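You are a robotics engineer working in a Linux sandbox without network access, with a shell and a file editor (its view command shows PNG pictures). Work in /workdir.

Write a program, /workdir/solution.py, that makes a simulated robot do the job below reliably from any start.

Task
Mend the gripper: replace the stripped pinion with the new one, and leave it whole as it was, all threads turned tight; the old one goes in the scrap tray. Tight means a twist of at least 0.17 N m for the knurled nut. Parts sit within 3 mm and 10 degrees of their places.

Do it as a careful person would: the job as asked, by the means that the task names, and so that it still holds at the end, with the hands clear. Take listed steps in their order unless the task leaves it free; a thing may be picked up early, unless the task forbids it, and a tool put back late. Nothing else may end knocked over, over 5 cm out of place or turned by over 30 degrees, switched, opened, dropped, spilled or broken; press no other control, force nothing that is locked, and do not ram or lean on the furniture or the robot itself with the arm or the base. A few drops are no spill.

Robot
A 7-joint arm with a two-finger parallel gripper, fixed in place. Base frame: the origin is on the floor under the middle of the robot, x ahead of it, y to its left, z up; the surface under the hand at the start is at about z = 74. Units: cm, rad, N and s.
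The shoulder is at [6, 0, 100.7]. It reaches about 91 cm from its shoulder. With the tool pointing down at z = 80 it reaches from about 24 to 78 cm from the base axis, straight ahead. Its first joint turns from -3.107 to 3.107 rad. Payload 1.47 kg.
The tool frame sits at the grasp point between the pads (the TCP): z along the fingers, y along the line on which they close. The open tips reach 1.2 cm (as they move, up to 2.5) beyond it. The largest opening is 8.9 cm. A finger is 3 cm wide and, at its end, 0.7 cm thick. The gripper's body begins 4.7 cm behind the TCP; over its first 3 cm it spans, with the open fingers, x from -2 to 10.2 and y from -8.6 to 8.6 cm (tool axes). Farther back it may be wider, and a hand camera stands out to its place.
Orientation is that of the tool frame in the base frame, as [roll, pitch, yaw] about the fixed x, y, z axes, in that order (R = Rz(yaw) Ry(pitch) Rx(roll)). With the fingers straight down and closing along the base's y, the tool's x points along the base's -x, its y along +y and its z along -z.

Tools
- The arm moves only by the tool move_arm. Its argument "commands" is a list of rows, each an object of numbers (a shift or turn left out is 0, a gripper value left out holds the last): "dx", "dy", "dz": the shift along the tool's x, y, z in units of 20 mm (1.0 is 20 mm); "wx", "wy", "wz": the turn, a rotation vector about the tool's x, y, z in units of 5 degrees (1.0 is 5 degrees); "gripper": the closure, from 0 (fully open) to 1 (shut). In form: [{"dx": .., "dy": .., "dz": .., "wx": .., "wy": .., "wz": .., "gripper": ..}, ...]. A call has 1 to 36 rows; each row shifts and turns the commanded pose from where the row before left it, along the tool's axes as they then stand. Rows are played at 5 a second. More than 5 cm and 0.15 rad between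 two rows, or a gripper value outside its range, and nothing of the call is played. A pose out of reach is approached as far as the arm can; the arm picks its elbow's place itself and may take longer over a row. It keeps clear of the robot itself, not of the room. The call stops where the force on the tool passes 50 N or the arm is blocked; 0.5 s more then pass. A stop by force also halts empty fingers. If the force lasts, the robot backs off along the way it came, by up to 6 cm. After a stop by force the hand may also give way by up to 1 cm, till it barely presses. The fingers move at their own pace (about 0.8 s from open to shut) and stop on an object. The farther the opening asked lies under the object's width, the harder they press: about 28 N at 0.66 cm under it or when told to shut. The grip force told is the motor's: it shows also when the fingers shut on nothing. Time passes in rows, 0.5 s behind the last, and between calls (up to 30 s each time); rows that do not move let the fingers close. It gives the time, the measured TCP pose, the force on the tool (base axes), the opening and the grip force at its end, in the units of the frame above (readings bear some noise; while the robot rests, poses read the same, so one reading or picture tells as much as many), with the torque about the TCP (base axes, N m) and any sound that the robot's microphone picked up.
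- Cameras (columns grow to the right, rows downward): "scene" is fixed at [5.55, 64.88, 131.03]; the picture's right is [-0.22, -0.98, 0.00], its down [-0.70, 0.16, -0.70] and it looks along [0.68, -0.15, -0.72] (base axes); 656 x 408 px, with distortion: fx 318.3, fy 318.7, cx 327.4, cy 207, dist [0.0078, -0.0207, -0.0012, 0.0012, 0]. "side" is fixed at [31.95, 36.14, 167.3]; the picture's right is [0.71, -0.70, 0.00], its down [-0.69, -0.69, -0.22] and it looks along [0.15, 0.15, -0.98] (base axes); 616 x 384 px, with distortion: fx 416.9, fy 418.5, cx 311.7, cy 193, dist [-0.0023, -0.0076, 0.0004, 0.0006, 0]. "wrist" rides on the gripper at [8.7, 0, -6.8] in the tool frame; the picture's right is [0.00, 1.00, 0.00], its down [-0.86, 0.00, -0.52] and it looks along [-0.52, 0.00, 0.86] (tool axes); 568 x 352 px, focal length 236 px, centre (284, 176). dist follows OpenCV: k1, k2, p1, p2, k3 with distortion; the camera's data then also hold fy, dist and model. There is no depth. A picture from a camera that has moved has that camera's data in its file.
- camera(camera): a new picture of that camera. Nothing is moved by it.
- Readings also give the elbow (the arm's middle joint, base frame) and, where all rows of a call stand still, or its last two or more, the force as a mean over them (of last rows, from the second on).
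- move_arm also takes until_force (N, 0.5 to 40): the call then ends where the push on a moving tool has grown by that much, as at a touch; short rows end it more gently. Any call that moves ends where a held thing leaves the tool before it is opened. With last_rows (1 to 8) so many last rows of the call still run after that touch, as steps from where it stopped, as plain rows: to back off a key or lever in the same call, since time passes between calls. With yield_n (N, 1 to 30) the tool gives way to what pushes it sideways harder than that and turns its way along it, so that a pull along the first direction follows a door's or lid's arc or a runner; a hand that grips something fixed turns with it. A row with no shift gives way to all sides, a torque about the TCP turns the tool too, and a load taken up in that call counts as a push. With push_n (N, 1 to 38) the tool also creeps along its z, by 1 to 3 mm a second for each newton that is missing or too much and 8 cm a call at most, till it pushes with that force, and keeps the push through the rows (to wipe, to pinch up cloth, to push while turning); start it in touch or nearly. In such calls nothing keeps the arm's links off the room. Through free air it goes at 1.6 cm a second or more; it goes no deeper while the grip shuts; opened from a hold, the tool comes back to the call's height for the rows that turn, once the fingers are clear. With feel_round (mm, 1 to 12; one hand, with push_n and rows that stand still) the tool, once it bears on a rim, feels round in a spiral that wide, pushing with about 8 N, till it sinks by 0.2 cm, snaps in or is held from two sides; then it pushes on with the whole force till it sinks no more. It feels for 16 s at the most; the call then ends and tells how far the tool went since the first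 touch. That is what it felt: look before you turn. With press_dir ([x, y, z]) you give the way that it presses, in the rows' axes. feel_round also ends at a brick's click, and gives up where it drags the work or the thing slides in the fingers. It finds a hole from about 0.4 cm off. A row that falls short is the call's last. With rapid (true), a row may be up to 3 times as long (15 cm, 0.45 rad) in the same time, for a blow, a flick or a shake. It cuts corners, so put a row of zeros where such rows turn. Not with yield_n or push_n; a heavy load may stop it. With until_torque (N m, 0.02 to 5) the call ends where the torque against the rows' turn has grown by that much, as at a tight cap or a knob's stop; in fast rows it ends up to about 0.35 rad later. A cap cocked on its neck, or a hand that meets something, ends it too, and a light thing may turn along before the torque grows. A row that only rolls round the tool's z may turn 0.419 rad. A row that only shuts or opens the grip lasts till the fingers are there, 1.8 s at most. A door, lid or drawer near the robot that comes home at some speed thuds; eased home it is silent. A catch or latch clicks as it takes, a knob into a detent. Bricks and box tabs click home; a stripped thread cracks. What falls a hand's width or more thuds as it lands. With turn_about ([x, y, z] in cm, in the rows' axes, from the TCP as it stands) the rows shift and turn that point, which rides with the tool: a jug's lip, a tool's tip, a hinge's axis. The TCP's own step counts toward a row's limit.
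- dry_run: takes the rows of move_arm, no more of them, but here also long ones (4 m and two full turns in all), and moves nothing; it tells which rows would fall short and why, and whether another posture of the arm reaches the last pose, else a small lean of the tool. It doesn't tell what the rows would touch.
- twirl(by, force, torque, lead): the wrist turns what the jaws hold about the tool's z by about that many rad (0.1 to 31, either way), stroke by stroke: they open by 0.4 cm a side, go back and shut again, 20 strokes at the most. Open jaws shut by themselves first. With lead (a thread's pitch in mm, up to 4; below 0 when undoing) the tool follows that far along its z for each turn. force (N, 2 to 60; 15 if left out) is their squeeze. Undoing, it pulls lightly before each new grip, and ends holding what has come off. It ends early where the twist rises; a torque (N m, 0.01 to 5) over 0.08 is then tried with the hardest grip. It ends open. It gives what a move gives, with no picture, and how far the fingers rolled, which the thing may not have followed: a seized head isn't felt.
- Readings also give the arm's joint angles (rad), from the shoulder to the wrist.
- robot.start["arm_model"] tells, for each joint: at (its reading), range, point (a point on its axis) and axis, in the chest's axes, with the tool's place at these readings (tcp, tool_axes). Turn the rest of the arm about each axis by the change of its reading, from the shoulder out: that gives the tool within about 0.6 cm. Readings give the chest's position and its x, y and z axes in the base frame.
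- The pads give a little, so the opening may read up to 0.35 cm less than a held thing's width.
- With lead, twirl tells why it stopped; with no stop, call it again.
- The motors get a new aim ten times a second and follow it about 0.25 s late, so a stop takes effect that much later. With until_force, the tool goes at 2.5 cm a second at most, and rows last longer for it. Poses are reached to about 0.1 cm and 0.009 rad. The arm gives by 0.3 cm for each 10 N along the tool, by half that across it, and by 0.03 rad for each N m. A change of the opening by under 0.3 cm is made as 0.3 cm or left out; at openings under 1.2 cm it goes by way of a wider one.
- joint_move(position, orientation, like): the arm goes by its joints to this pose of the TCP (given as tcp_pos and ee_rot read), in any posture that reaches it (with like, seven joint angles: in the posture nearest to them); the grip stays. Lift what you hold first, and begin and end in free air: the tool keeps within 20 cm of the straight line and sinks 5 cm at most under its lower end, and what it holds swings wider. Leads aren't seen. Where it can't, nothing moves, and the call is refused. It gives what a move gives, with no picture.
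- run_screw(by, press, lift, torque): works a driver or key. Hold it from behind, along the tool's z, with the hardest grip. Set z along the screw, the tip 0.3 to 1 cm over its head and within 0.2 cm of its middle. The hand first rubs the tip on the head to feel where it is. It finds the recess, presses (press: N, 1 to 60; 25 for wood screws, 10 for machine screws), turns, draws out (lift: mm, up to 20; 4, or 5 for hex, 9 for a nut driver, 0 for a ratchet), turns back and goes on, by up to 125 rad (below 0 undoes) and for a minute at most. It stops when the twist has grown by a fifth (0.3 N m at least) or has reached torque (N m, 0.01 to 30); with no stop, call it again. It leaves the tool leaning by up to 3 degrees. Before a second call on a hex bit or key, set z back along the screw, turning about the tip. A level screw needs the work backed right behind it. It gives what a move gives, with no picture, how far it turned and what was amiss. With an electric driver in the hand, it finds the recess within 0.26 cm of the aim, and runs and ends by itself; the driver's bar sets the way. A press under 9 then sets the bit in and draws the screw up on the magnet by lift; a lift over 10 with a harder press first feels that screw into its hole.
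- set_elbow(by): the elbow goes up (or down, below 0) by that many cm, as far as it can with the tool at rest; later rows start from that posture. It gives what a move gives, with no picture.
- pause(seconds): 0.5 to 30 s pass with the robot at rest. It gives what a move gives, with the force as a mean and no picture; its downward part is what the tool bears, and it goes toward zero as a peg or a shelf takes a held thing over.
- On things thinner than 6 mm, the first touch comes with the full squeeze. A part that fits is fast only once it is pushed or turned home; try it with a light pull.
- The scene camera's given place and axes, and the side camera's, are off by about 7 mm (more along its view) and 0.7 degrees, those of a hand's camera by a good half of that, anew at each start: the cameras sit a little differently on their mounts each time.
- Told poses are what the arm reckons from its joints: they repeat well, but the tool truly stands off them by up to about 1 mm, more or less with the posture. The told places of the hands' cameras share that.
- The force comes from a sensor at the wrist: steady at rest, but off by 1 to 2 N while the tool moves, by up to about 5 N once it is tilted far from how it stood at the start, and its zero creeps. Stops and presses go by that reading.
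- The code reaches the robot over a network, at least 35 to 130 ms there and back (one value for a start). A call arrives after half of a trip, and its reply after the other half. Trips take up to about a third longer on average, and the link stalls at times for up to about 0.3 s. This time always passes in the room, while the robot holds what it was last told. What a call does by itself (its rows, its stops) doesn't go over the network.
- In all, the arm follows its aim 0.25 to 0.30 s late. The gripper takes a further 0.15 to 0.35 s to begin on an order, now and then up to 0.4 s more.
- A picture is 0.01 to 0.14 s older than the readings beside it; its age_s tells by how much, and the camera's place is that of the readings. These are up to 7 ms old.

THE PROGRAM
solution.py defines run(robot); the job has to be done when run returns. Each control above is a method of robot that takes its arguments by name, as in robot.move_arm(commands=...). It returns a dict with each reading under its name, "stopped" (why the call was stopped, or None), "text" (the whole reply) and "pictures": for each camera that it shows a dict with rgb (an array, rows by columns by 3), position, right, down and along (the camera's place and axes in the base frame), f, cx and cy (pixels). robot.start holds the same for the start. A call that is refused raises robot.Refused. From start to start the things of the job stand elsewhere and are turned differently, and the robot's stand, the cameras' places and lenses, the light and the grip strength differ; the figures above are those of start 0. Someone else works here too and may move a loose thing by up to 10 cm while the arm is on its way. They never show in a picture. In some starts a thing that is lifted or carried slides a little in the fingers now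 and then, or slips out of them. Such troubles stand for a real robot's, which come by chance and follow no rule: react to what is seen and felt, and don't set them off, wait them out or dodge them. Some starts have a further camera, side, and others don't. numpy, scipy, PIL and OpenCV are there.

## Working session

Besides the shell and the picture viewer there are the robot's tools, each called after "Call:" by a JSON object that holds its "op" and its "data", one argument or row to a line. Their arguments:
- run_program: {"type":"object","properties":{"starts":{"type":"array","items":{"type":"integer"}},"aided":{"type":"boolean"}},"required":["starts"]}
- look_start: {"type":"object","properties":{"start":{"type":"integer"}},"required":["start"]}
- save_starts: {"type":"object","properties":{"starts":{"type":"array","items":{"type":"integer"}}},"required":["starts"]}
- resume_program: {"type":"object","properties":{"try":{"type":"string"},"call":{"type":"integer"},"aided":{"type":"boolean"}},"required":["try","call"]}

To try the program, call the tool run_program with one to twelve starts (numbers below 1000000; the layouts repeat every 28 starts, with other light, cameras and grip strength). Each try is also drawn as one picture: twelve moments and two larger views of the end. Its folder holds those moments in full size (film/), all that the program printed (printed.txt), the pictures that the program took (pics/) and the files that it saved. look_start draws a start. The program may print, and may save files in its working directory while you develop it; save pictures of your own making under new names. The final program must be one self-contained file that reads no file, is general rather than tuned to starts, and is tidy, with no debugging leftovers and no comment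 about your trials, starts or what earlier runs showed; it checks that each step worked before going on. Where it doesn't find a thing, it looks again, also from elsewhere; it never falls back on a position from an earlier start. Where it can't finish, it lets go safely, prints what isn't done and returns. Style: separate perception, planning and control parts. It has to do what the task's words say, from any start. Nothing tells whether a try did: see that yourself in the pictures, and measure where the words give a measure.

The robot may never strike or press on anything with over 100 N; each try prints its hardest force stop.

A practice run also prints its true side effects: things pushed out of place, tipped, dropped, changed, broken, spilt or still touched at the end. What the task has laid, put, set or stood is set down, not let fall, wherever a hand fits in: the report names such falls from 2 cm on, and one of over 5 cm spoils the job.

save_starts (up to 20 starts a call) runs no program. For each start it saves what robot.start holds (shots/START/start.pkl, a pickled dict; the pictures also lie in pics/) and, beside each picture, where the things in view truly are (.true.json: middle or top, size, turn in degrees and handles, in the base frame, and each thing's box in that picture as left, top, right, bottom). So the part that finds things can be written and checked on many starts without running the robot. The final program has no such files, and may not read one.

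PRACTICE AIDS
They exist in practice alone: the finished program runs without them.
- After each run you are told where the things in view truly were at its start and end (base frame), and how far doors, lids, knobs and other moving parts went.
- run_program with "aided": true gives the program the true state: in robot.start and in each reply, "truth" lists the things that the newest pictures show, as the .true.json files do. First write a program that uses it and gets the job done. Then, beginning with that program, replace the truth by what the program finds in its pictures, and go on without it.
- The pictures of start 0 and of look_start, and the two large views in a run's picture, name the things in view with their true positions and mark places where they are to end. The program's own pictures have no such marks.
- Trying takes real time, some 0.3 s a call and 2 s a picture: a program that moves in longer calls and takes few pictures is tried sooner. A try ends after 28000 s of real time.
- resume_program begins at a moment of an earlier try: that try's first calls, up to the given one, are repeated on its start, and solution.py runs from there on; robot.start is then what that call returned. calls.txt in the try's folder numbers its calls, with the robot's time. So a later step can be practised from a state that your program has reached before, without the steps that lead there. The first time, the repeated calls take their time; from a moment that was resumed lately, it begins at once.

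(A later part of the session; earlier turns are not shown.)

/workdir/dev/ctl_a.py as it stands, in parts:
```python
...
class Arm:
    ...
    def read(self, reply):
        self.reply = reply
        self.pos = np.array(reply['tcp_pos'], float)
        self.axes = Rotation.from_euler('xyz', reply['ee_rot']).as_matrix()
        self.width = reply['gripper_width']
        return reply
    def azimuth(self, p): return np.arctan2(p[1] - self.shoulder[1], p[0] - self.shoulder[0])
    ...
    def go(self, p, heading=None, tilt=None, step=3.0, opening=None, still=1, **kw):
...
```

```bash
cd /workdir; for s in 1 2; do ls -l --time-style=full-iso runs/011_start$s | head; ls -l --time-style=full-iso runs/011_start$s/pics | sed -n '2p;20p;$p'; done; grep -E "INHAND|STUCK|MOVED|twirl|spot|TOUCH|!!" runs/011_start2/printed.txt | cut -c1-170
```

```text
total 24612
-rw-r--r-- 1 agent agent     2096 1970-01-01 00:00:00.000000000 +0000 calls.txt
drwxr-xr-x 2 agent agent     4096 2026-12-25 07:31:12.002428163 +0000 film
-rw-r--r-- 1 agent agent  1658872 1970-01-01 00:00:00.000000000 +0000 film.png
drwxr-xr-x 2 agent agent     4096 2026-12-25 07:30:43.491306544 +0000 pics
-rw-r--r-- 1 agent agent     9636 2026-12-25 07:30:43.012447143 +0000 printed.txt
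-rw-r--r-- 1 agent agent 23502473 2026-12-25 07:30:43.510427122 +0000 shots.pkl
-rw-r--r-- 1 agent agent    13635 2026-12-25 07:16:00.608347368 +0000 solution.py
-rw-r--r-- 1 agent agent    273 1970-01-01 00:00:00.000000000 +0000 000_scene.json
-rw-r--r-- 1 agent agent    196 1970-01-01 00:00:00.000000000 +0000 018_wrist.json
-rw-r--r-- 1 agent agent 330962 1970-01-01 00:00:00.000000000 +0000 128_wrist.png
total 44068
-rw-r--r-- 1 agent agent     3986 1970-01-01 00:00:00.000000000 +0000 calls.txt
drwxr-xr-x 2 agent agent     4096 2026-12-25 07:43:07.606454318 +0000 film
-rw-r--r-- 1 agent agent  1680447 1970-01-01 00:00:00.000000000 +0000 film.png
drwxr-xr-x 2 agent agent     4096 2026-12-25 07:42:30.758737618 +0000 pics
-rw-r--r-- 1 agent agent    18468 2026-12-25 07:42:30.266452953 +0000 printed.txt
-rw-r--r-- 1 agent agent 43385001 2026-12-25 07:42:30.790452972 +0000 shots.pkl
-rw-r--r-- 1 agent agent    13635 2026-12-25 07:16:00.199768143 +0000 solution.py
-rw-r--r-- 1 agent agent    276 1970-01-01 00:00:00.000000000 +0000 000_scene.json
-rw-r--r-- 1 agent agent    197 1970-01-01 00:00:00.000000000 +0000 018_wrist.json
-rw-r--r-- 1 agent agent 208746 1970-01-01 00:00:00.000000000 +0000 230_wrist.png
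TOUCH [38.28 59.1  82.64]
spot (np.float64(18.439088914585774), array([20.12923519, 62.76707774, 79.2       ]))
twirl [43.34, 56.77, 81.71] [-3.133, 0.003, -2.344] [0.648, 0.995, 0.613, 1.112, -0.557, 1.189, -2.698] 3.57 -15.359 6 None 116.8
twirl [43.35, 56.73, 81.91] [3.142, 0.01, -2.347] [0.62, 0.995, 0.651, 1.129, -0.585, 1.182, -2.683] 3.57 -15.708 6 None 190.4
twirl [43.36, 56.72, 82.53] [3.131, 0.003, -2.354] [0.614, 0.995, 0.667, 1.115, -0.579, 1.203, -2.683] 2.42 -9.425 4 it has come off its thread and is still held 236.0
   INHAND nut off [-0.01  0.08  1.93] yaw -91.1 tilt 1 w 2.42 [43.3, 56.8, 80.6]
   INHAND nut lifted [-0.    0.01  2.  ] yaw -91.1 tilt 1 w 2.42 [43.3, 56.9, 83.0]
spot (np.float64(13.341664064126334), array([48.85588102, 51.07178727, 79.2       ]))
   INHAND knurled nut carried [ 0.06 -0.03  1.96] yaw -90.9 tilt 1 w 2.42 [48.8, 51.1, 83.0]
   INHAND knurled nut down [ 0.02 -0.01  1.96] yaw -90.9 tilt 1 w 2.42 [48.9, 51.1, 74.8]
twirl [33.14, 61.32, 81.7] [-3.138, 0.009, -1.995] [0.726, 0.993, 0.73, 1.189, -0.653, 1.18, -2.829] 3.57 -15.708 6 None 321.7
twirl [33.13, 61.26, 81.94] [3.133, 0.009, -1.989] [0.712, 0.99, 0.742, 1.196, -0.648, 1.178, -2.84] 3.57 -15.708 6 None 396.2
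twirl [33.09, 61.27, 82.52] [3.137, 0.003, -1.992] [0.721, 0.984, 0.74, 1.18, -0.642, 1.199, -2.84] 2.42 -9.425 4 it has come off its thread and is still held 441.2
   INHAND nut off [0.02 0.09 2.02] yaw -90.9 tilt 1 w 2.42 [33.0, 61.3, 80.5]
   INHAND nut lifted [-0.04  0.04  2.02] yaw -90.9 tilt 1 w 2.42 [33.1, 61.4, 83.0]
spot (np.float64(14.0), array([32.505687  , 46.31036359, 79.2       ]))
   INHAND knurled nut carried [ 0.08 -0.03  1.96] yaw -90.2 tilt 1 w 2.42 [32.5, 46.3, 83.1]
   INHAND knurled nut down [ 0.02 -0.03  1.96] yaw -90.2 tilt 1 w 2.42 [32.5, 46.3, 74.8]
   INHAND cover gripped on [-0.06 -0.09  2.22] yaw -90.0 tilt 0 w 2.8 [38.1, 59.1, 79.2]
   INHAND cover off [-0.01 -0.02  2.2 ] yaw -90.0 tilt 0 w 2.8 [38.1, 59.1, 82.8]
   INHAND gripper cover carried [-0.04 -0.02  2.17] yaw -90.0 tilt 0 w 2.8 [20.1, 62.7, 82.8]
   INHAND gripper cover down [-0.08 -0.07  2.24] yaw -90.0 tilt 0 w 2.8 [20.0, 62.7, 74.9]
   INHAND old gripped [ 0.03 -0.06  2.27] yaw -91.0 tilt 0 w 1.61 [38.2, 59.1, 78.7]
   INHAND old off [-0.01 -0.02  2.26] yaw -91.0 tilt 0 w 1.61 [38.1, 59.1, 82.7]
   INHAND stripped pinion carried [ 0.   -0.03  2.25] yaw -91.6 tilt 0 w 1.61 [48.3, 34.0, 82.7]
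   INHAND stripped pinion down [ 0.06 -0.03  2.23] yaw -91.6 tilt 0 w 1.61 [48.3, 34.0, 75.9]
   INHAND pinion gripped [ 0.04 -0.03  2.26] yaw 128.6 tilt 2 w 1.57 [65.0, 43.3, 75.6]
   INHAND pinion lifted [0.03 0.05 2.26] yaw 128.6 tilt 2 w 1.57 [65.0, 43.4, 77.6]
spot (np.float64(15.652475842498529), array([26.11086879, 49.15752009, 79.2       ]))
MOVED pinion [65.0, 43.4, 77.6] [26.0, 49.4, 75.5]
   INHAND pinion gripped [-0.26 -0.02  2.28] yaw -173.7 tilt 0 w 1.61 [26.1, 49.4, 75.5]
   INHAND pinion lifted [-0.2  -0.07  2.27] yaw -173.7 tilt 0 w 1.61 [26.0, 49.3, 77.5]
   INHAND pinion over [-0.24 -0.05  2.25] yaw -174.0 tilt 0 w 1.61 [37.9, 59.0, 82.7]
   INHAND pinion aligned [-0.29 -0.07  2.32] yaw -173.0 tilt 0 w 1.61 [38.1, 59.1, 81.0]
   INHAND pinion pushed [-0.25 -0.04  2.28] yaw -173.0 tilt 0 w 1.61 [38.2, 59.1, 78.7]
   INHAND gripper cover gripped [ 0.02 -0.05  2.17] yaw -90.0 tilt 0 w 2.8 [19.9, 62.7, 74.9]
   INHAND gripper cover lifted [ 0.11 -0.05  2.15] yaw -90.0 tilt 0 w 2.8 [19.9, 62.8, 76.9]
   INHAND gripper cover over [ 0.06 -0.01  2.2 ] yaw -90.0 tilt 0 w 2.8 [38.2, 59.2, 82.8]
   INHAND gripper cover aligned [ 0.05 -0.11  2.19] yaw -90.0 tilt 0 w 2.8 [38.1, 59.1, 81.7]
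   INHAND gripper cover pushed [ 0.1  -0.02  2.15] yaw -90.0 tilt 0 w 2.8 [38.2, 59.1, 79.2]
   INHAND knurled nut gripped [0.01 0.01 1.97] yaw -90.9 tilt 1 w 2.42 [48.9, 51.1, 74.8]
   INHAND knurled nut lifted [-0.01 -0.04  2.01] yaw -90.9 tilt 1 w 2.42 [48.9, 51.1, 76.8]
   INHAND knurled nut over [-0.03 -0.1   1.99] yaw -91.0 tilt 1 w 2.42 [43.2, 56.8, 83.0]
   INHAND knurled nut aligned [-0.02 -0.1   2.05] yaw -91.0 tilt 1 w 2.42 [43.3, 56.8, 81.3]
   INHAND knurled nut pushed [-0.01 -0.09  2.07] yaw -91.0 tilt 0 w 2.42 [43.3, 56.8, 80.0]
twirl [43.35, 56.75, 81.87] [-3.136, 0.014, -1.991] [1.161, 0.904, -0.284, 1.157, 0.246, 1.098, 2.864] 3.6 18.85 7 None 642.6
twirl [43.32, 56.74, 81.64] [-3.122, 0.014, -1.997] [1.171, 0.904, -0.291, 1.168, 0.239, 1.086, 2.876] 3.6 15.708 6 None 704.3
twirl [43.41, 56.75, 81.58] [3.14, -0.024, 0.321] [0.915, 0.89, 0.127, 1.168, -0.131, 1.073, 0.737] 3.64 3.578 4 the twist at the wrist rose to the torque asked for 738.2
   INHAND knurled nut gripped [-0.01  0.02  1.96] yaw -90.2 tilt 0 w 2.42 [32.5, 46.3, 74.8]
   INHAND knurled nut lifted [-0.02  0.04  2.05] yaw -90.2 tilt 0 w 2.42 [32.5, 46.3, 76.7]
   INHAND knurled nut over [-0.09 -0.04  2.03] yaw -90.0 tilt 0 w 2.42 [32.9, 61.3, 82.9]
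   INHAND knurled nut aligned [-0.09 -0.03  2.  ] yaw -90.0 tilt 0 w 2.42 [33.1, 61.4, 81.3]
   INHAND knurled nut pushed [-0.06 -0.02  2.05] yaw -90.0 tilt 0 w 2.42 [33.1, 61.4, 80.7]
STUCK knurled nut 0.7000000000000028
   INHAND knurled nut felt [-0.03 -0.02  2.05] yaw -90.9 tilt 0 w 2.42 [33.1, 61.3, 80.0]
twirl [33.1, 61.24, 81.87] [-3.142, 0.011, -1.829] [1.307, 0.857, -0.239, 1.23, 0.208, 1.066, 2.878] 3.6 18.675 7 None 825.1
twirl [33.11, 61.25, 81.7] [-3.131, 0.014, -1.833] [1.314, 0.859, -0.244, 1.234, 0.204, 1.058, 2.889] 3.6 15.708 6 None 886.6
twirl [33.09, 61.22, 81.68] [-3.136, -0.017, 0.37] [1.054, 0.848, 0.159, 1.239, -0.147, 1.049, 0.862] 3.64 3.578 4 the twist at the wrist rose to the torque asked for 921
```

View /workdir/runs/011_start2/film.png

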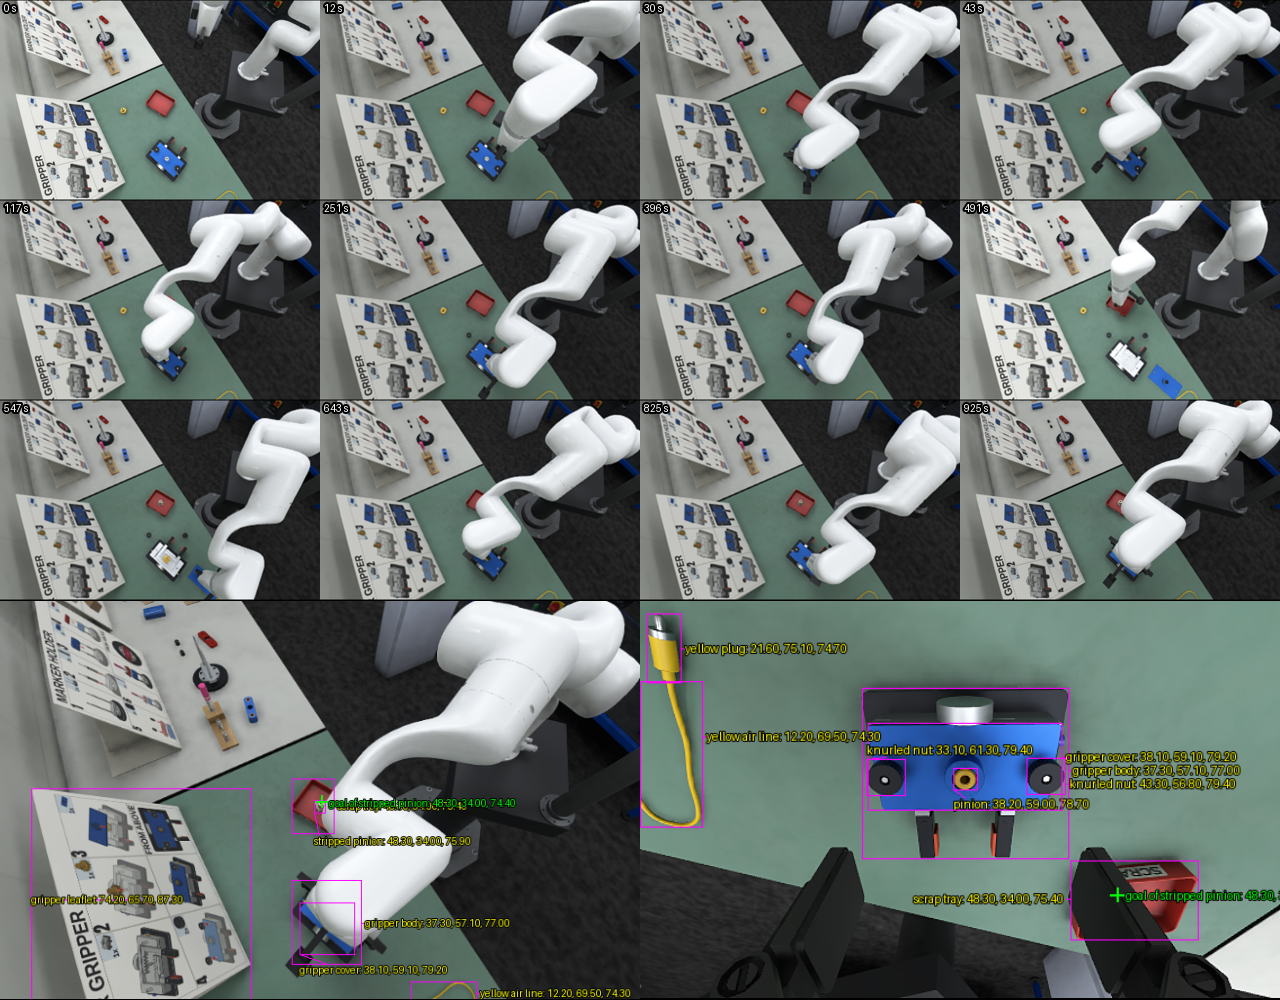

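```bash
cd /workdir; cat > dev/e9.py <<'EOF'
def run(robot):
    a = Arm(robot)
    n = np.array([39.6, 53.1, 81.45]); az = a.azimuth(n)
    def show(r): print('    ', [(t['name'], t['centre'], t['yaw'], t['tilt'], t['foot_top_z']) for t in r['truth'] if t['name'] in ('knurled nut', 'gripper body')])
    def mv(rows, **kw):
        r = a.read(robot.move_arm(commands=rows, **kw))
        print(len(rows), r['tcp_pos'], r['ee_rot'], r['joint angles'][2], r['joint angles'][6], 'F', r['contact_force'], r['torque'], r['gripper_width'], r['grasp_force'], r['clock'], r['stopped'], r['text'].split('\n')[-1][:100]); return r
    a.go(n, az - 2.0, opening=3.4)
    w = np.degrees(0.4) / 5
    mv([{'gripper': 1.0}]); r = mv([{'wz': -w / 4}] * 4); show(r)
    r = mv([{'wz': -w}] * 9); show(r)
    mv([{'gripper': 0.62}]); mv([{'wz': w}] * 10)
    for i in range(3):
        r = mv([{'gripper': 1.0}] + [{'wz': -w}] * 10 + [{'gripper': 0.62}] + [{'wz': w}] * 10); show(r)
    for i in range(2):
        r = mv([{'gripper': 1.0}] + [{'wz': w}] * 0 + [{'wz': -w}] * 10); show(r)
        r = mv([{'gripper': 0.62}] + [{'wz': w}] * 10)
    r = mv([{'gripper': 1.0}] + [{'wz': -w}] * 10); show(r)
    r = mv([{'dz': -0.1}] * 4, until_force=6); show(r)
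    for i in range(6):
        r = mv([{'gripper': 1.0}] + [{'wz': w}] * 10, until_torque=0.08); show(r)
        if r['stopped']: break
        r = mv([{'gripper': 0.62}] + [{'wz': -w}] * 10)
EOF
cat dev/ctl_a.py dev/e9.py > solution.py
```

```text
(no output)
```

Call:
{"op": "resume_program", "data": {
  "try": "004_start0",
  "call": 17,
  "aided": true
}}

```text
start 0: the program ran to its end; ended at 119 s after 27 calls; force stops 0; side effects: none; picture: runs/012_start0/film.png
truly, at the start (base frame, cm): gripper body middle [34.1, 55.3, 77.0], turned -42.0 degrees; pinion middle [46.0, 44.3, 75.5], turned -44.0 degrees; gripper cover middle [35.5, 56.8, 79.2], turned -42.0 degrees; knurled nut middle [31.4, 60.6, 79.4], turned -42.0 degrees; knurled nut middle [39.6, 53.1, 79.4], turned -42.0 degrees; stripped pinion middle [35.5, 56.8, 78.7], turned -42.0 degrees; scrap tray top [58.6, 36.7, 74.4], turned -162.0 degrees; scrap tray middle [58.6, 36.7, 75.4], turned -162.0 degrees; coil spring middle [75.7, 25.9, 76.7], turned -45.0 degrees; blue carriage middle [73.4, 14.0, 75.2], turned -57.0 degrees; coil spring middle [79.1, 22.5, 76.7], turned -45.0 degrees
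truly, at the end (base frame, cm): gripper body middle [34.1, 55.3, 77.0], turned -43.0 degrees; pinion middle [46.0, 44.3, 75.5], turned -44.0 degrees; gripper cover middle [35.5, 56.8, 79.2], turned -43.0 degrees; knurled nut middle [31.4, 60.6, 79.4], turned -43.0 degrees; knurled nut middle [39.6, 53.0, 79.5], turned -172.0 degrees; stripped pinion middle [35.5, 56.8, 78.7], turned -43.0 degrees; scrap tray top [58.6, 36.7, 74.4], turned -162.0 degrees; scrap tray middle [58.6, 36.7, 75.4], turned -162.0 degrees; gripper leaflet middle [66.6, 73.7, 87.3], turned -34.0 degrees; yellow plug middle [18.0, 78.6, 74.6], turned -45.0 degrees; yellow air line middle [8.7, 73.0, 74.3]; yellow plug middle [14.2, 82.4, 74.6], turned -45.0 degrees; blue plug middle [9.9, 86.0, 74.6], turned -45.0 degrees
 0, [78.7, 80.2]), ('knurled nut', [39.6, 53.0, 79.8], 25.0, 0, [79.0, 80.5])]
11 [39.59, 53.05, 81.5] [3.142, 0.003, 3.007] 0.049 -1.974 F [0.3, 0.2, -0.5] [-0.03, 0.05, 0.0] 3.37 0.1 87.6 None chest axes: [[1.0, 0.0, 0.0], [0.0, 1.0, 0.0], [0.0, 0.0, 1.0]]
11 [39.63, 53.01, 81.41] [3.142, 0.0, -0.995] -0.684 1.684 F [0.6, 1.0, -0.2] [0.02, -0.02, -0.02] 2.35 28.0 92.7 None chest axes: [[1.0, 0.0, -0.0001], [0.0, 1.0, -0.0001], [0.0001, 0.0001, 1.0]]
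     [('gripper body', [34.1, 55.3, 77.0], -43.0, 0, [74.0, 80.1]), ('knurled nut', [31.4, 60.6, 79.4], -43.0, 0, [78.7, 80.2]), ('knurled nut', [39.6, 53.0, 79.7], 156.0, 0, [79.0, 80.5])]
11 [39.61, 53.11, 81.48] [-3.142, 0.003, 3.004] 0.066 -1.963 F [0.3, 0.1, -0.1] [-0.01, 0.04, 0.0] 3.37 0.0 96.7 None chest axes: [[1.0, 0.0, 0.0], [0.0, 1.0, 0.0], [0.0, 0.0, 1.0]]
11 [39.63, 53.0, 81.39] [3.14, 0.0, -0.996] -0.689 1.684 F [-0.4, -2.1, -0.3] [0.02, -0.03, 0.01] 2.31 28.0 100.9 None chest axes: [[1.0, 0.0, 0.0], [0.0, 1.0, 0.0], [0.0, 0.0, 1.0]]
     [('gripper body', [34.1, 55.3, 77.0], -43.0, 0, [74.0, 80.1]), ('knurled nut', [31.4, 60.6, 79.4], -43.0, 0, [78.7, 80.2]), ('knurled nut', [39.6, 53.0, 79.6], -73.0, 0, [78.9, 80.4])]
11 [39.52, 53.09, 81.48] [-3.14, 0.001, 3.011] 0.077 -1.965 F [0.5, 0.0, -0.6] [0.0, 0.09, -0.01] 3.4 0.0 104.1 None chest axes: [[1.0, 0.0, 0.0], [0.0, 1.0, 0.0], [0.0, 0.0, 1.0]]
11 [39.65, 52.96, 81.45] [3.14, -0.002, -1.002] -0.693 1.688 F [1.7, -2.8, 0.0] [0.02, -0.01, 0.03] 2.35 27.8 108.4 None chest axes: [[1.0, 0.0, 0.0], [0.0, 1.0, 0.0001], [0.0, -0.0001, 1.0]]
     [('gripper body', [34.1, 55.3, 77.0], -43.0, 0, [74.0, 80.1]), ('knurled nut', [31.4, 60.6, 79.4], -43.0, 0, [78.7, 80.2]), ('knurled nut', [39.6, 53.0, 79.6], 57.0, 0, [78.8, 80.3])]
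11 [39.57, 53.09, 81.48] [3.141, 0.007, 3.006] 0.063 -1.963 F [0.3, 0.3, -0.3] [-0.04, 0.05, 0.0] 3.37 0.0 111.6 None chest axes: [[1.0, 0.0, 0.0], [0.0, 1.0, 0.0], [0.0, 0.0, 1.0]]
11 [39.64, 52.97, 81.41] [3.14, 0.0, -1.002] -0.67 1.698 F [1.2, -2.2, -0.3] [-0.02, 0.05, 0.03] 2.35 27.8 115.9 None chest axes: [[1.0, 0.0, 0.0], [0.0, 1.0, 0.0], [0.0, 0.0, 1.0]]
     [('gripper body', [34.1, 55.3, 77.0], -43.0, 0, [74.0, 80.1]), ('knurled nut', [31.4, 60.6, 79.4], -43.0, 0, [78.7, 80.2]), ('knurled nut', [39.6, 53.0, 79.5], -172.0, 0, [78.8, 80.3])]
11 [39.58, 53.05, 81.48] [-3.138, 0.004, 3.007] 0.077 -1.96 F [0.6, 0.1, -0.3] [-0.03, 0.08, 0.0] 3.37 0.1 119.2 None chest axes: [[1.0, 0.0, 0.0], [0.0, 1.0, 0.0], [0.0, 0.0, 1.0]]
```

```bash
cd /workdir; cut -c1-330 runs/012_start0/printed.txt | sed -e "s/('knurled nut', \[31.4, 60.6, 79.4\], -42.0, 0, \[78.7, 80.2\]),//" -e "s/chest axes.*//"
```

```text
go [39.6  53.1  81.45] err [-0.03 -0.01 -0.04] tilt 0.00 q3 -0.695 q7 1.684 F [0.4, 0.0, -0.2] w 3.4 t 28.9  []
1 [39.61, 53.1, 81.43] [-3.142, -0.002, -0.997] -0.695 1.684 F [1.3, 0.9, 0.0] [-0.04, 0.07, -0.01] 2.31 27.8 30.1 None 
4 [39.59, 53.07, 81.43] [-3.14, -0.002, -0.597] -0.614 1.319 F [0.5, 0.8, -0.3] [-0.04, 0.07, 0.0] 2.31 27.6 31.5 None 
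     [('gripper body', [34.1, 55.3, 77.0], -42.0, 0, [74.0, 80.1]),  ('knurled nut', [39.6, 53.1, 79.5], -19.0, 0, [78.7, 80.2])]
9 [39.72, 53.05, 81.47] [-3.14, 0.005, 3.005] 0.037 -1.979 F [3.0, -0.4, 2.0] [-0.06, 0.11, -0.02] 2.31 28.2 34.1 None 
     [('gripper body', [34.1, 55.3, 77.0], -42.0, 0, [74.0, 80.1]),  ('knurled nut', [39.6, 53.1, 79.5], -173.0, 0, [78.8, 80.3])]
1 [39.55, 53.06, 81.35] [-3.138, 0.002, 3.005] 0.038 -1.977 F [0.3, 0.2, -0.3] [-0.03, 0.06, 0.0] 3.43 0.0 35.4 None 
10 [39.62, 53.02, 81.39] [3.14, -0.002, -0.998] -0.705 1.679 F [0.3, 0.3, 0.0] [-0.05, 0.05, 0.0] 3.4 0.0 38.1 None 
22 [39.63, 53.07, 81.4] [-3.141, -0.005, -1.0] -0.688 1.693 F [-0.1, 0.6, -0.1] [-0.08, -0.01, 0.0] 3.37 0.1 43.9 None 
     [('gripper body', [34.1, 55.3, 77.0], -42.0, 0, [74.0, 80.1]),  ('knurled nut', [39.6, 53.1, 79.6], 57.0, 0, [78.8, 80.3])]
22 [39.61, 53.06, 81.42] [3.14, -0.002, -0.996] -0.703 1.679 F [0.1, 0.3, -0.3] [-0.04, 0.01, 0.0] 3.37 0.0 50.0 None 
     [('gripper body', [34.1, 55.3, 77.0], -42.0, 0, [74.0, 80.1]),  ('knurled nut', [39.6, 53.1, 79.6], -75.0, 0, [78.9, 80.4])]
22 [39.6, 53.11, 81.4] [3.14, -0.005, -0.998] -0.7 1.686 F [0.1, 0.4, -0.1] [-0.05, 0.02, 0.01] 3.4 0.1 56.2 None 
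     [('gripper body', [34.1, 55.3, 77.0], -42.0, 0, [74.0, 80.1]),  ('knurled nut', [39.6, 53.0, 79.7], 155.0, 0, [79.0, 80.5])]
11 [39.65, 53.02, 81.44] [-3.14, 0.003, 3.006] 0.037 -1.979 F [0.5, -0.6, 0.3] [0.0, 0.03, -0.01] 2.41 28.1 59.7 None 
     [('gripper body', [34.1, 55.3, 77.0], -43.0, 0, [74.0, 80.1]), ('knurled nut', [31.4, 60.6, 79.4], -43.0, 0, [78.7, 80.2]), ('knurled nut', [39.6, 53.0, 79.8], 24.0, 0, [79.0, 80.5])]
11 [39.61, 53.02, 81.39] [3.14, -0.002, -0.998] -0.698 1.682 F [0.3, 0.3, -0.1] [-0.05, 0.04, 0.0] 3.37 0.2 63.2 None 
11 [39.64, 53.02, 81.46] [-3.14, 0.005, 3.004] 0.049 -1.969 F [0.1, -0.6, 1.9] [0.07, 0.03, 0.03] 2.35 28.3 66.4 None 
     [('gripper body', [34.1, 55.3, 77.0], -43.0, 0, [74.0, 80.1]), ('knurled nut', [31.4, 60.6, 79.4], -43.0, 0, [78.7, 80.2]), ('knurled nut', [39.6, 53.0, 79.8], -107.0, 0, [79.1, 80.6])]
11 [39.59, 53.1, 81.42] [3.14, 0.0, -0.999] -0.702 1.681 F [0.5, 0.3, -0.2] [-0.04, 0.07, 0.0] 3.33 0.0 69.6 None 
11 [39.69, 53.01, 81.46] [-3.14, 0.007, 3.002] 0.047 -1.969 F [1.8, -0.5, 0.6] [0.1, 0.04, 0.01] 2.31 27.5 72.8 None 
     [('gripper body', [34.1, 55.3, 77.0], -43.0, 0, [74.0, 80.1]), ('knurled nut', [31.4, 60.6, 79.4], -43.0, 0, [78.7, 80.2]), ('knurled nut', [39.6, 53.0, 79.9], 122.0, 0, [79.1, 80.6])]
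4 [39.69, 53.0, 81.46] [-3.138, 0.007, 2.998] 0.047 -1.965 F [1.3, 0.0, 0.1] [-0.07, 0.03, -0.02] 2.31 27.8 74.1 stopped in row 3: the force on the tool changed by as much as was asked; the commanded pose now lies on the row's line, as far along as the tool got stopped in row 3: the force on the tool changed by as much as was as
     [('gripper body', [34.1, 55.3, 77.0], -43.0, 0, [74.0, 80.1]), ('knurled nut', [31.4, 60.6, 79.4], -43.0, 0, [78.7, 80.2]), ('knurled nut', [39.6, 53.0, 79.9], 122.0, 0, [79.1, 80.6])]
11 [39.56, 53.08, 81.39] [3.139, -0.004, -0.998] -0.668 1.698 F [2.0, 0.7, -0.4] [-0.04, 0.06, -0.01] 2.31 27.3 77.5 None 
     [('gripper body', [34.1, 55.3, 77.0], -43.0, 0, [74.0, 80.1]), ('knurled nut', [31.4, 60.6, 79.4], -43.0, 0, [78.7, 80.2]), ('knurled nut', [39.6, 53.0, 79.8], -105.0, 0, [79.1, 80.6])]
11 [39.58, 53.11, 81.48] [-3.14, 0.003, 3.004] 0.056 -1.967 F [0.2, 0.2, -0.2] [-0.03, 0.05, -0.01] 3.4 0.0 80.8 None 
11 [39.62, 53.03, 81.45] [3.14, -0.002, -1.0] -0.684 1.689 F [0.3, 0.1, -0.2] [-0.02, 0.04, 0.03] 2.35 28.0 84.4 None 
     [('gripper body', [34.1, 55.3, 77.0], -43.0, 0, [74.0, 80.1]), ('knurled nut', [31.4, 60.6, 79.4], -43.0, 0, [78.7, 80.2]), ('knurled nut', [39.6, 53.0, 79.8], 25.0, 0, [79.0, 80.5])]
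11 [39.59, 53.05, 81.5] [3.142, 0.003, 3.007] 0.049 -1.974 F [0.3, 0.2, -0.5] [-0.03, 0.05, 0.0] 3.37 0.1 87.6 None 
11 [39.63, 53.01, 81.41] [3.142, 0.0, -0.995] -0.684 1.684 F [0.6, 1.0, -0.2] [0.02, -0.02, -0.02] 2.35 28.0 92.7 None 
     [('gripper body', [34.1, 55.3, 77.0], -43.0, 0, [74.0, 80.1]), ('knurled nut', [31.4, 60.6, 79.4], -43.0, 0, [78.7, 80.2]), ('knurled nut', [39.6, 53.0, 79.7], 156.0, 0, [79.0, 80.5])]
11 [39.61, 53.11, 81.48] [-3.142, 0.003, 3.004] 0.066 -1.963 F [0.3, 0.1, -0.1] [-0.01, 0.04, 0.0] 3.37 0.0 96.7 None 
11 [39.63, 53.0, 81.39] [3.14, 0.0, -0.996] -0.689 1.684 F [-0.4, -2.1, -0.3] [0.02, -0.03, 0.01] 2.31 28.0 100.9 None 
     [('gripper body', [34.1, 55.3, 77.0], -43.0, 0, [74.0, 80.1]), ('knurled nut', [31.4, 60.6, 79.4], -43.0, 0, [78.7, 80.2]), ('knurled nut', [39.6, 53.0, 79.6], -73.0, 0, [78.9, 80.4])]
11 [39.52, 53.09, 81.48] [-3.14, 0.001, 3.011] 0.077 -1.965 F [0.5, 0.0, -0.6] [0.0, 0.09, -0.01] 3.4 0.0 104.1 None 
11 [39.65, 52.96, 81.45] [3.14, -0.002, -1.002] -0.693 1.688 F [1.7, -2.8, 0.0] [0.02, -0.01, 0.03] 2.35 27.8 108.4 None 
     [('gripper body', [34.1, 55.3, 77.0], -43.0, 0, [74.0, 80.1]), ('knurled nut', [31.4, 60.6, 79.4], -43.0, 0, [78.7, 80.2]), ('knurled nut', [39.6, 53.0, 79.6], 57.0, 0, [78.8, 80.3])]
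11 [39.57, 53.09, 81.48] [3.141, 0.007, 3.006] 0.063 -1.963 F [0.3, 0.3, -0.3] [-0.04, 0.05, 0.0] 3.37 0.0 111.6 None 
11 [39.64, 52.97, 81.41] [3.14, 0.0, -1.002] -0.67 1.698 F [1.2, -2.2, -0.3] [-0.02, 0.05, 0.03] 2.35 27.8 115.9 None 
     [('gripper body', [34.1, 55.3, 77.0], -43.0, 0, [74.0, 80.1]), ('knurled nut', [31.4, 60.6, 79.4], -43.0, 0, [78.7, 80.2]), ('knurled nut', [39.6, 53.0, 79.5], -172.0, 0, [78.8, 80.3])]
11 [39.58, 53.05, 81.48] [-3.138, 0.004, 3.007] 0.077 -1.96 F [0.6, 0.1, -0.3] [-0.03, 0.08, 0.0] 3.37 0.1 119.2 None 
```

```bash
cd /workdir && ls -la . dev runs v | head -100 && cat dev/ctl_a.py
```

```text
.:
total 40
drwxr-xr-x  8 agent agent 4096 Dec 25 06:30 .
drwxr-xr-x 22 root  root  4096 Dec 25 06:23 ..
drwxr-xr-x  2 agent agent 4096 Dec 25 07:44 dev
drwxr-xr-x  2 agent agent 4096 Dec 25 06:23 pics
drwxr-xr-x 13 agent agent 4096 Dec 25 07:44 runs
drwxr-xr-x 30 agent agent 4096 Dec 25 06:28 shots
-rw-r--r--  1 agent agent 6310 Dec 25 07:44 solution.py
drwxr-xr-x  3 agent agent 4096 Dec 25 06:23 start0
drwxr-xr-x  2 agent agent 4096 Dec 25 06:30 v

dev:
total 76
drwxr-xr-x 2 agent agent 4096 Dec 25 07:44 .
drwxr-xr-x 8 agent agent 4096 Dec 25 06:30 ..
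-rw-r--r-- 1 agent agent 4920 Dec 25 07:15 ctl_a.py
-rw-r--r-- 1 agent agent 1107 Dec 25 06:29 e1.py
-rw-r--r-- 1 agent agent  679 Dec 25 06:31 e2.py
-rw-r--r-- 1 agent agent  488 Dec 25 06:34 e3.py
-rw-r--r-- 1 agent agent 1949 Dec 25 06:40 e4.py
-rw-r--r-- 1 agent agent 1395 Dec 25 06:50 e5.py
-rw-r--r-- 1 agent agent 1575 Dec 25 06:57 e6.py
-rw-r--r-- 1 agent agent 1280 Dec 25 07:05 e7.py
-rw-r--r-- 1 agent agent  679 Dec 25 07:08 e8.py
-rw-r--r-- 1 agent agent 1390 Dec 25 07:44 e9.py
-rw-r--r-- 1 agent agent 8715 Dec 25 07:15 job_a.py
-rw-r--r-- 1 agent agent 2515 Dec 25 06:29 lib0.py
-rw-r--r-- 1 agent agent 1040 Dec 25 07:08 lib1.py
-rw-r--r-- 1 agent agent  908 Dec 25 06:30 mont.py

runs:
total 52
drwxr-xr-x 13 agent agent 4096 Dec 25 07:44 .
drwxr-xr-x  8 agent agent 4096 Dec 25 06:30 ..
drwxr-xr-x  4 agent agent 4096 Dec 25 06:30 003_start0
drwxr-xr-x  4 agent agent 4096 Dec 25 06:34 004_start0
drwxr-xr-x  4 agent agent 4096 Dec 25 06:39 005_start0
drwxr-xr-x  4 agent agent 4096 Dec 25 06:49 006_start0
drwxr-xr-x  4 agent agent 4096 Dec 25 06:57 007_start0
drwxr-xr-x  4 agent agent 4096 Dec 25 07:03 008_start0
drwxr-xr-x  3 agent agent 4096 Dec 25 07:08 009_start0
drwxr-xr-x  4 agent agent 4096 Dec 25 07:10 010_start0
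drwxr-xr-x  4 agent agent 4096 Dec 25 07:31 011_start1
drwxr-xr-x  4 agent agent 4096 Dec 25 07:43 011_start2
drwxr-xr-x  3 agent agent 4096 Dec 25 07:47 012_start0

v:
total 22072
drwxr-xr-x 2 agent agent    4096 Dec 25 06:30 .
drwxr-xr-x 8 agent agent    4096 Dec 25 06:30 ..
-rw-r--r-- 1 agent agent 3590988 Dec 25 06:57 m.png
-rw-r--r-- 1 agent agent 3327808 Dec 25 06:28 scene0.png
-rw-r--r-- 1 agent agent 3087730 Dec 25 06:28 scene1.png
-rw-r--r-- 1 agent agent 3273824 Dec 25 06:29 side0.png
-rw-r--r-- 1 agent agent 3204449 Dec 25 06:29 side1.png
-rw-r--r-- 1 agent agent 2997063 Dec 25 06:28 wrist0.png
-rw-r--r-- 1 agent agent 3097547 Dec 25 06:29 wrist1.png
import pickle
import numpy as np, cv2
from scipy.spatial.transform import Rotation

UP = np.array([0.0, 0.0, 1.0])
def wrap(a, period=2 * np.pi): return (a + period / 2) % period - period / 2
def along(a): return np.array([np.cos(a), np.sin(a), 0.0])
def spin(v): return Rotation.from_rotvec(v).as_matrix()
def tool_axes(heading, tilt=(0, 0, 0)):
    c, s = np.cos(heading), np.sin(heading)
    return spin(tilt) @ np.array([[c, s, 0], [s, -c, 0], [0, 0, -1.0]])
def at(p, z): return np.array([p[0], p[1], z], float)

class Arm:
    def __init__(self, robot):
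        self.robot = robot
        self.shoulder = np.array(robot.start['chest position']) + np.array(robot.start['arm_model']['point'][0])
        self.shots = []
        self.read(robot.start); self.adopt()
    def read(self, reply):
        self.reply = reply
        self.pos = np.array(reply['tcp_pos'], float)
        self.axes = Rotation.from_euler('xyz', reply['ee_rot']).as_matrix()
        self.width = reply['gripper_width']
        return reply
    def azimuth(self, p): return np.arctan2(p[1] - self.shoulder[1], p[0] - self.shoulder[0])
    def adopt(self):
        z = self.axes[:, 2]
        axis = np.cross(-UP, z); n = np.linalg.norm(axis)
        self.tilt = axis * (np.arcsin(min(n, 1)) / n if n > 1e-9 else 0)
        x = spin(-self.tilt) @ self.axes[:, 0]
        self.heading = self.unwound(np.arctan2(x[1], x[0]), self.pos, self.reply['joint angles'][6])
        self.aim = self.pos.copy()
    def unwound(self, heading, p, roll=0.0):
        az = self.azimuth(p)
        return az - roll - wrap(az - roll - heading)
    def stretch(self, p, tilt):
        z = spin(tilt) @ -UP
        w = p - 24.68 * z - self.shoulder
        side = w - (w @ z) * z
        return np.linalg.norm(w - 7.6 * side / np.linalg.norm(side))
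    def tilt_for(self, p, limit=63.8):
        axis = np.cross(-UP, along(self.azimuth(p)))
        for a in np.arange(0, 0.9, 0.02):
            if self.stretch(p, a * axis) <= limit: break
        return a * axis
    def rows(self, p, heading, tilt, step):
        n = int(np.ceil(max(np.linalg.norm(p - self.aim) / step, (abs(heading - self.heading) + np.linalg.norm(tilt - self.tilt)) / 0.14, 1)))
        way = [(self.aim + (p - self.aim) * t, tool_axes(self.heading + (heading - self.heading) * t, self.tilt + (tilt - self.tilt) * t)) for t in np.linspace(0, 1, n + 1)]
        rows = []
        for (p0, R0), (p1, R1) in zip(way, way[1:]):
            v = [*(R0.T @ (p1 - p0) / 2), *(Rotation.from_matrix(R0.T @ R1).as_rotvec(degrees=True) / 5)]
            rows.append(dict(zip(('dx', 'dy', 'dz', 'wx', 'wy', 'wz'), map(float, v))))
        return rows
    def go(self, p, heading=None, tilt=None, step=3.0, opening=None, still=1, **kw):
        p = np.array(p, float)
        heading = self.heading if heading is None else self.unwound(heading, p)
        tilt = self.tilt_for(p) if tilt is None else np.array(tilt, float)
        rows = self.rows(p, heading, tilt, step) + [{'dx': 0.0}] * still
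        if opening is not None: rows[0]['gripper'] = float(np.clip(1 - opening / 8.9, 0, 1))
        start = self.aim
        for i in range(0, len(rows), 36):
            r = self.read(self.robot.move_arm(commands=rows[i:i + 36], **kw))
            if r['stopped'] or 'short' in r['text']: break
        self.heading, self.tilt, self.aim = heading, tilt, p
        if r['stopped'] and 'until_force' in kw:
            d = p - start; self.aim = start + d * np.clip((self.pos - start) @ d / (d @ d), 0, 1)
        elif r['stopped'] or 'short' in r['text']:
            print('!!', r['text'].split('\n')[-1]); self.adopt()
        print(f"go {np.round(p,2)} err {np.round(self.pos-p,2)} tilt {np.linalg.norm(tilt):.2f} q3 {r['joint angles'][2]} q7 {r['joint angles'][6]} F {r['contact_force']} w {self.width} t {r['clock']} {(r['stopped'] or '')[:70]}", [k for k in r if 'sound' in k or 'hear' in k])
        return r
    def settle(self, p):
        for _ in range(3):
            e = (p - self.pos) * [1, 1, 0]
            if np.linalg.norm(e) < 0.04: break
            R = tool_axes(self.heading, self.tilt)
            rows = [dict(zip(('dx', 'dy', 'dz'), map(float, R.T @ d / 2))) for d in (0.4 * UP + e, -0.4 * UP, 0 * UP, 0 * UP)]
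            self.read(self.robot.move_arm(commands=rows))
            print('  settle', np.round(e, 2), '->', np.round(p - self.pos, 2))
        self.aim = at(p, self.aim[2])
    def grip(self, opening):
        r = self.read(self.robot.move_arm(commands=[{'gripper': float(np.clip(1 - opening / 8.9, 0, 1))}]))
        print('grip', opening, self.width, r['grasp_force'], r['contact_force'])
    def look(self, tag):
        r = self.robot.camera(camera='wrist')
        pic = dict(r['pictures']['wrist'], tcp=self.pos.copy(), R=self.axes.copy(), truth=r.get('truth'), width=self.width, tag=tag, q=self.reply['joint angles'])
        self.shots.append(pic)
        return r
```

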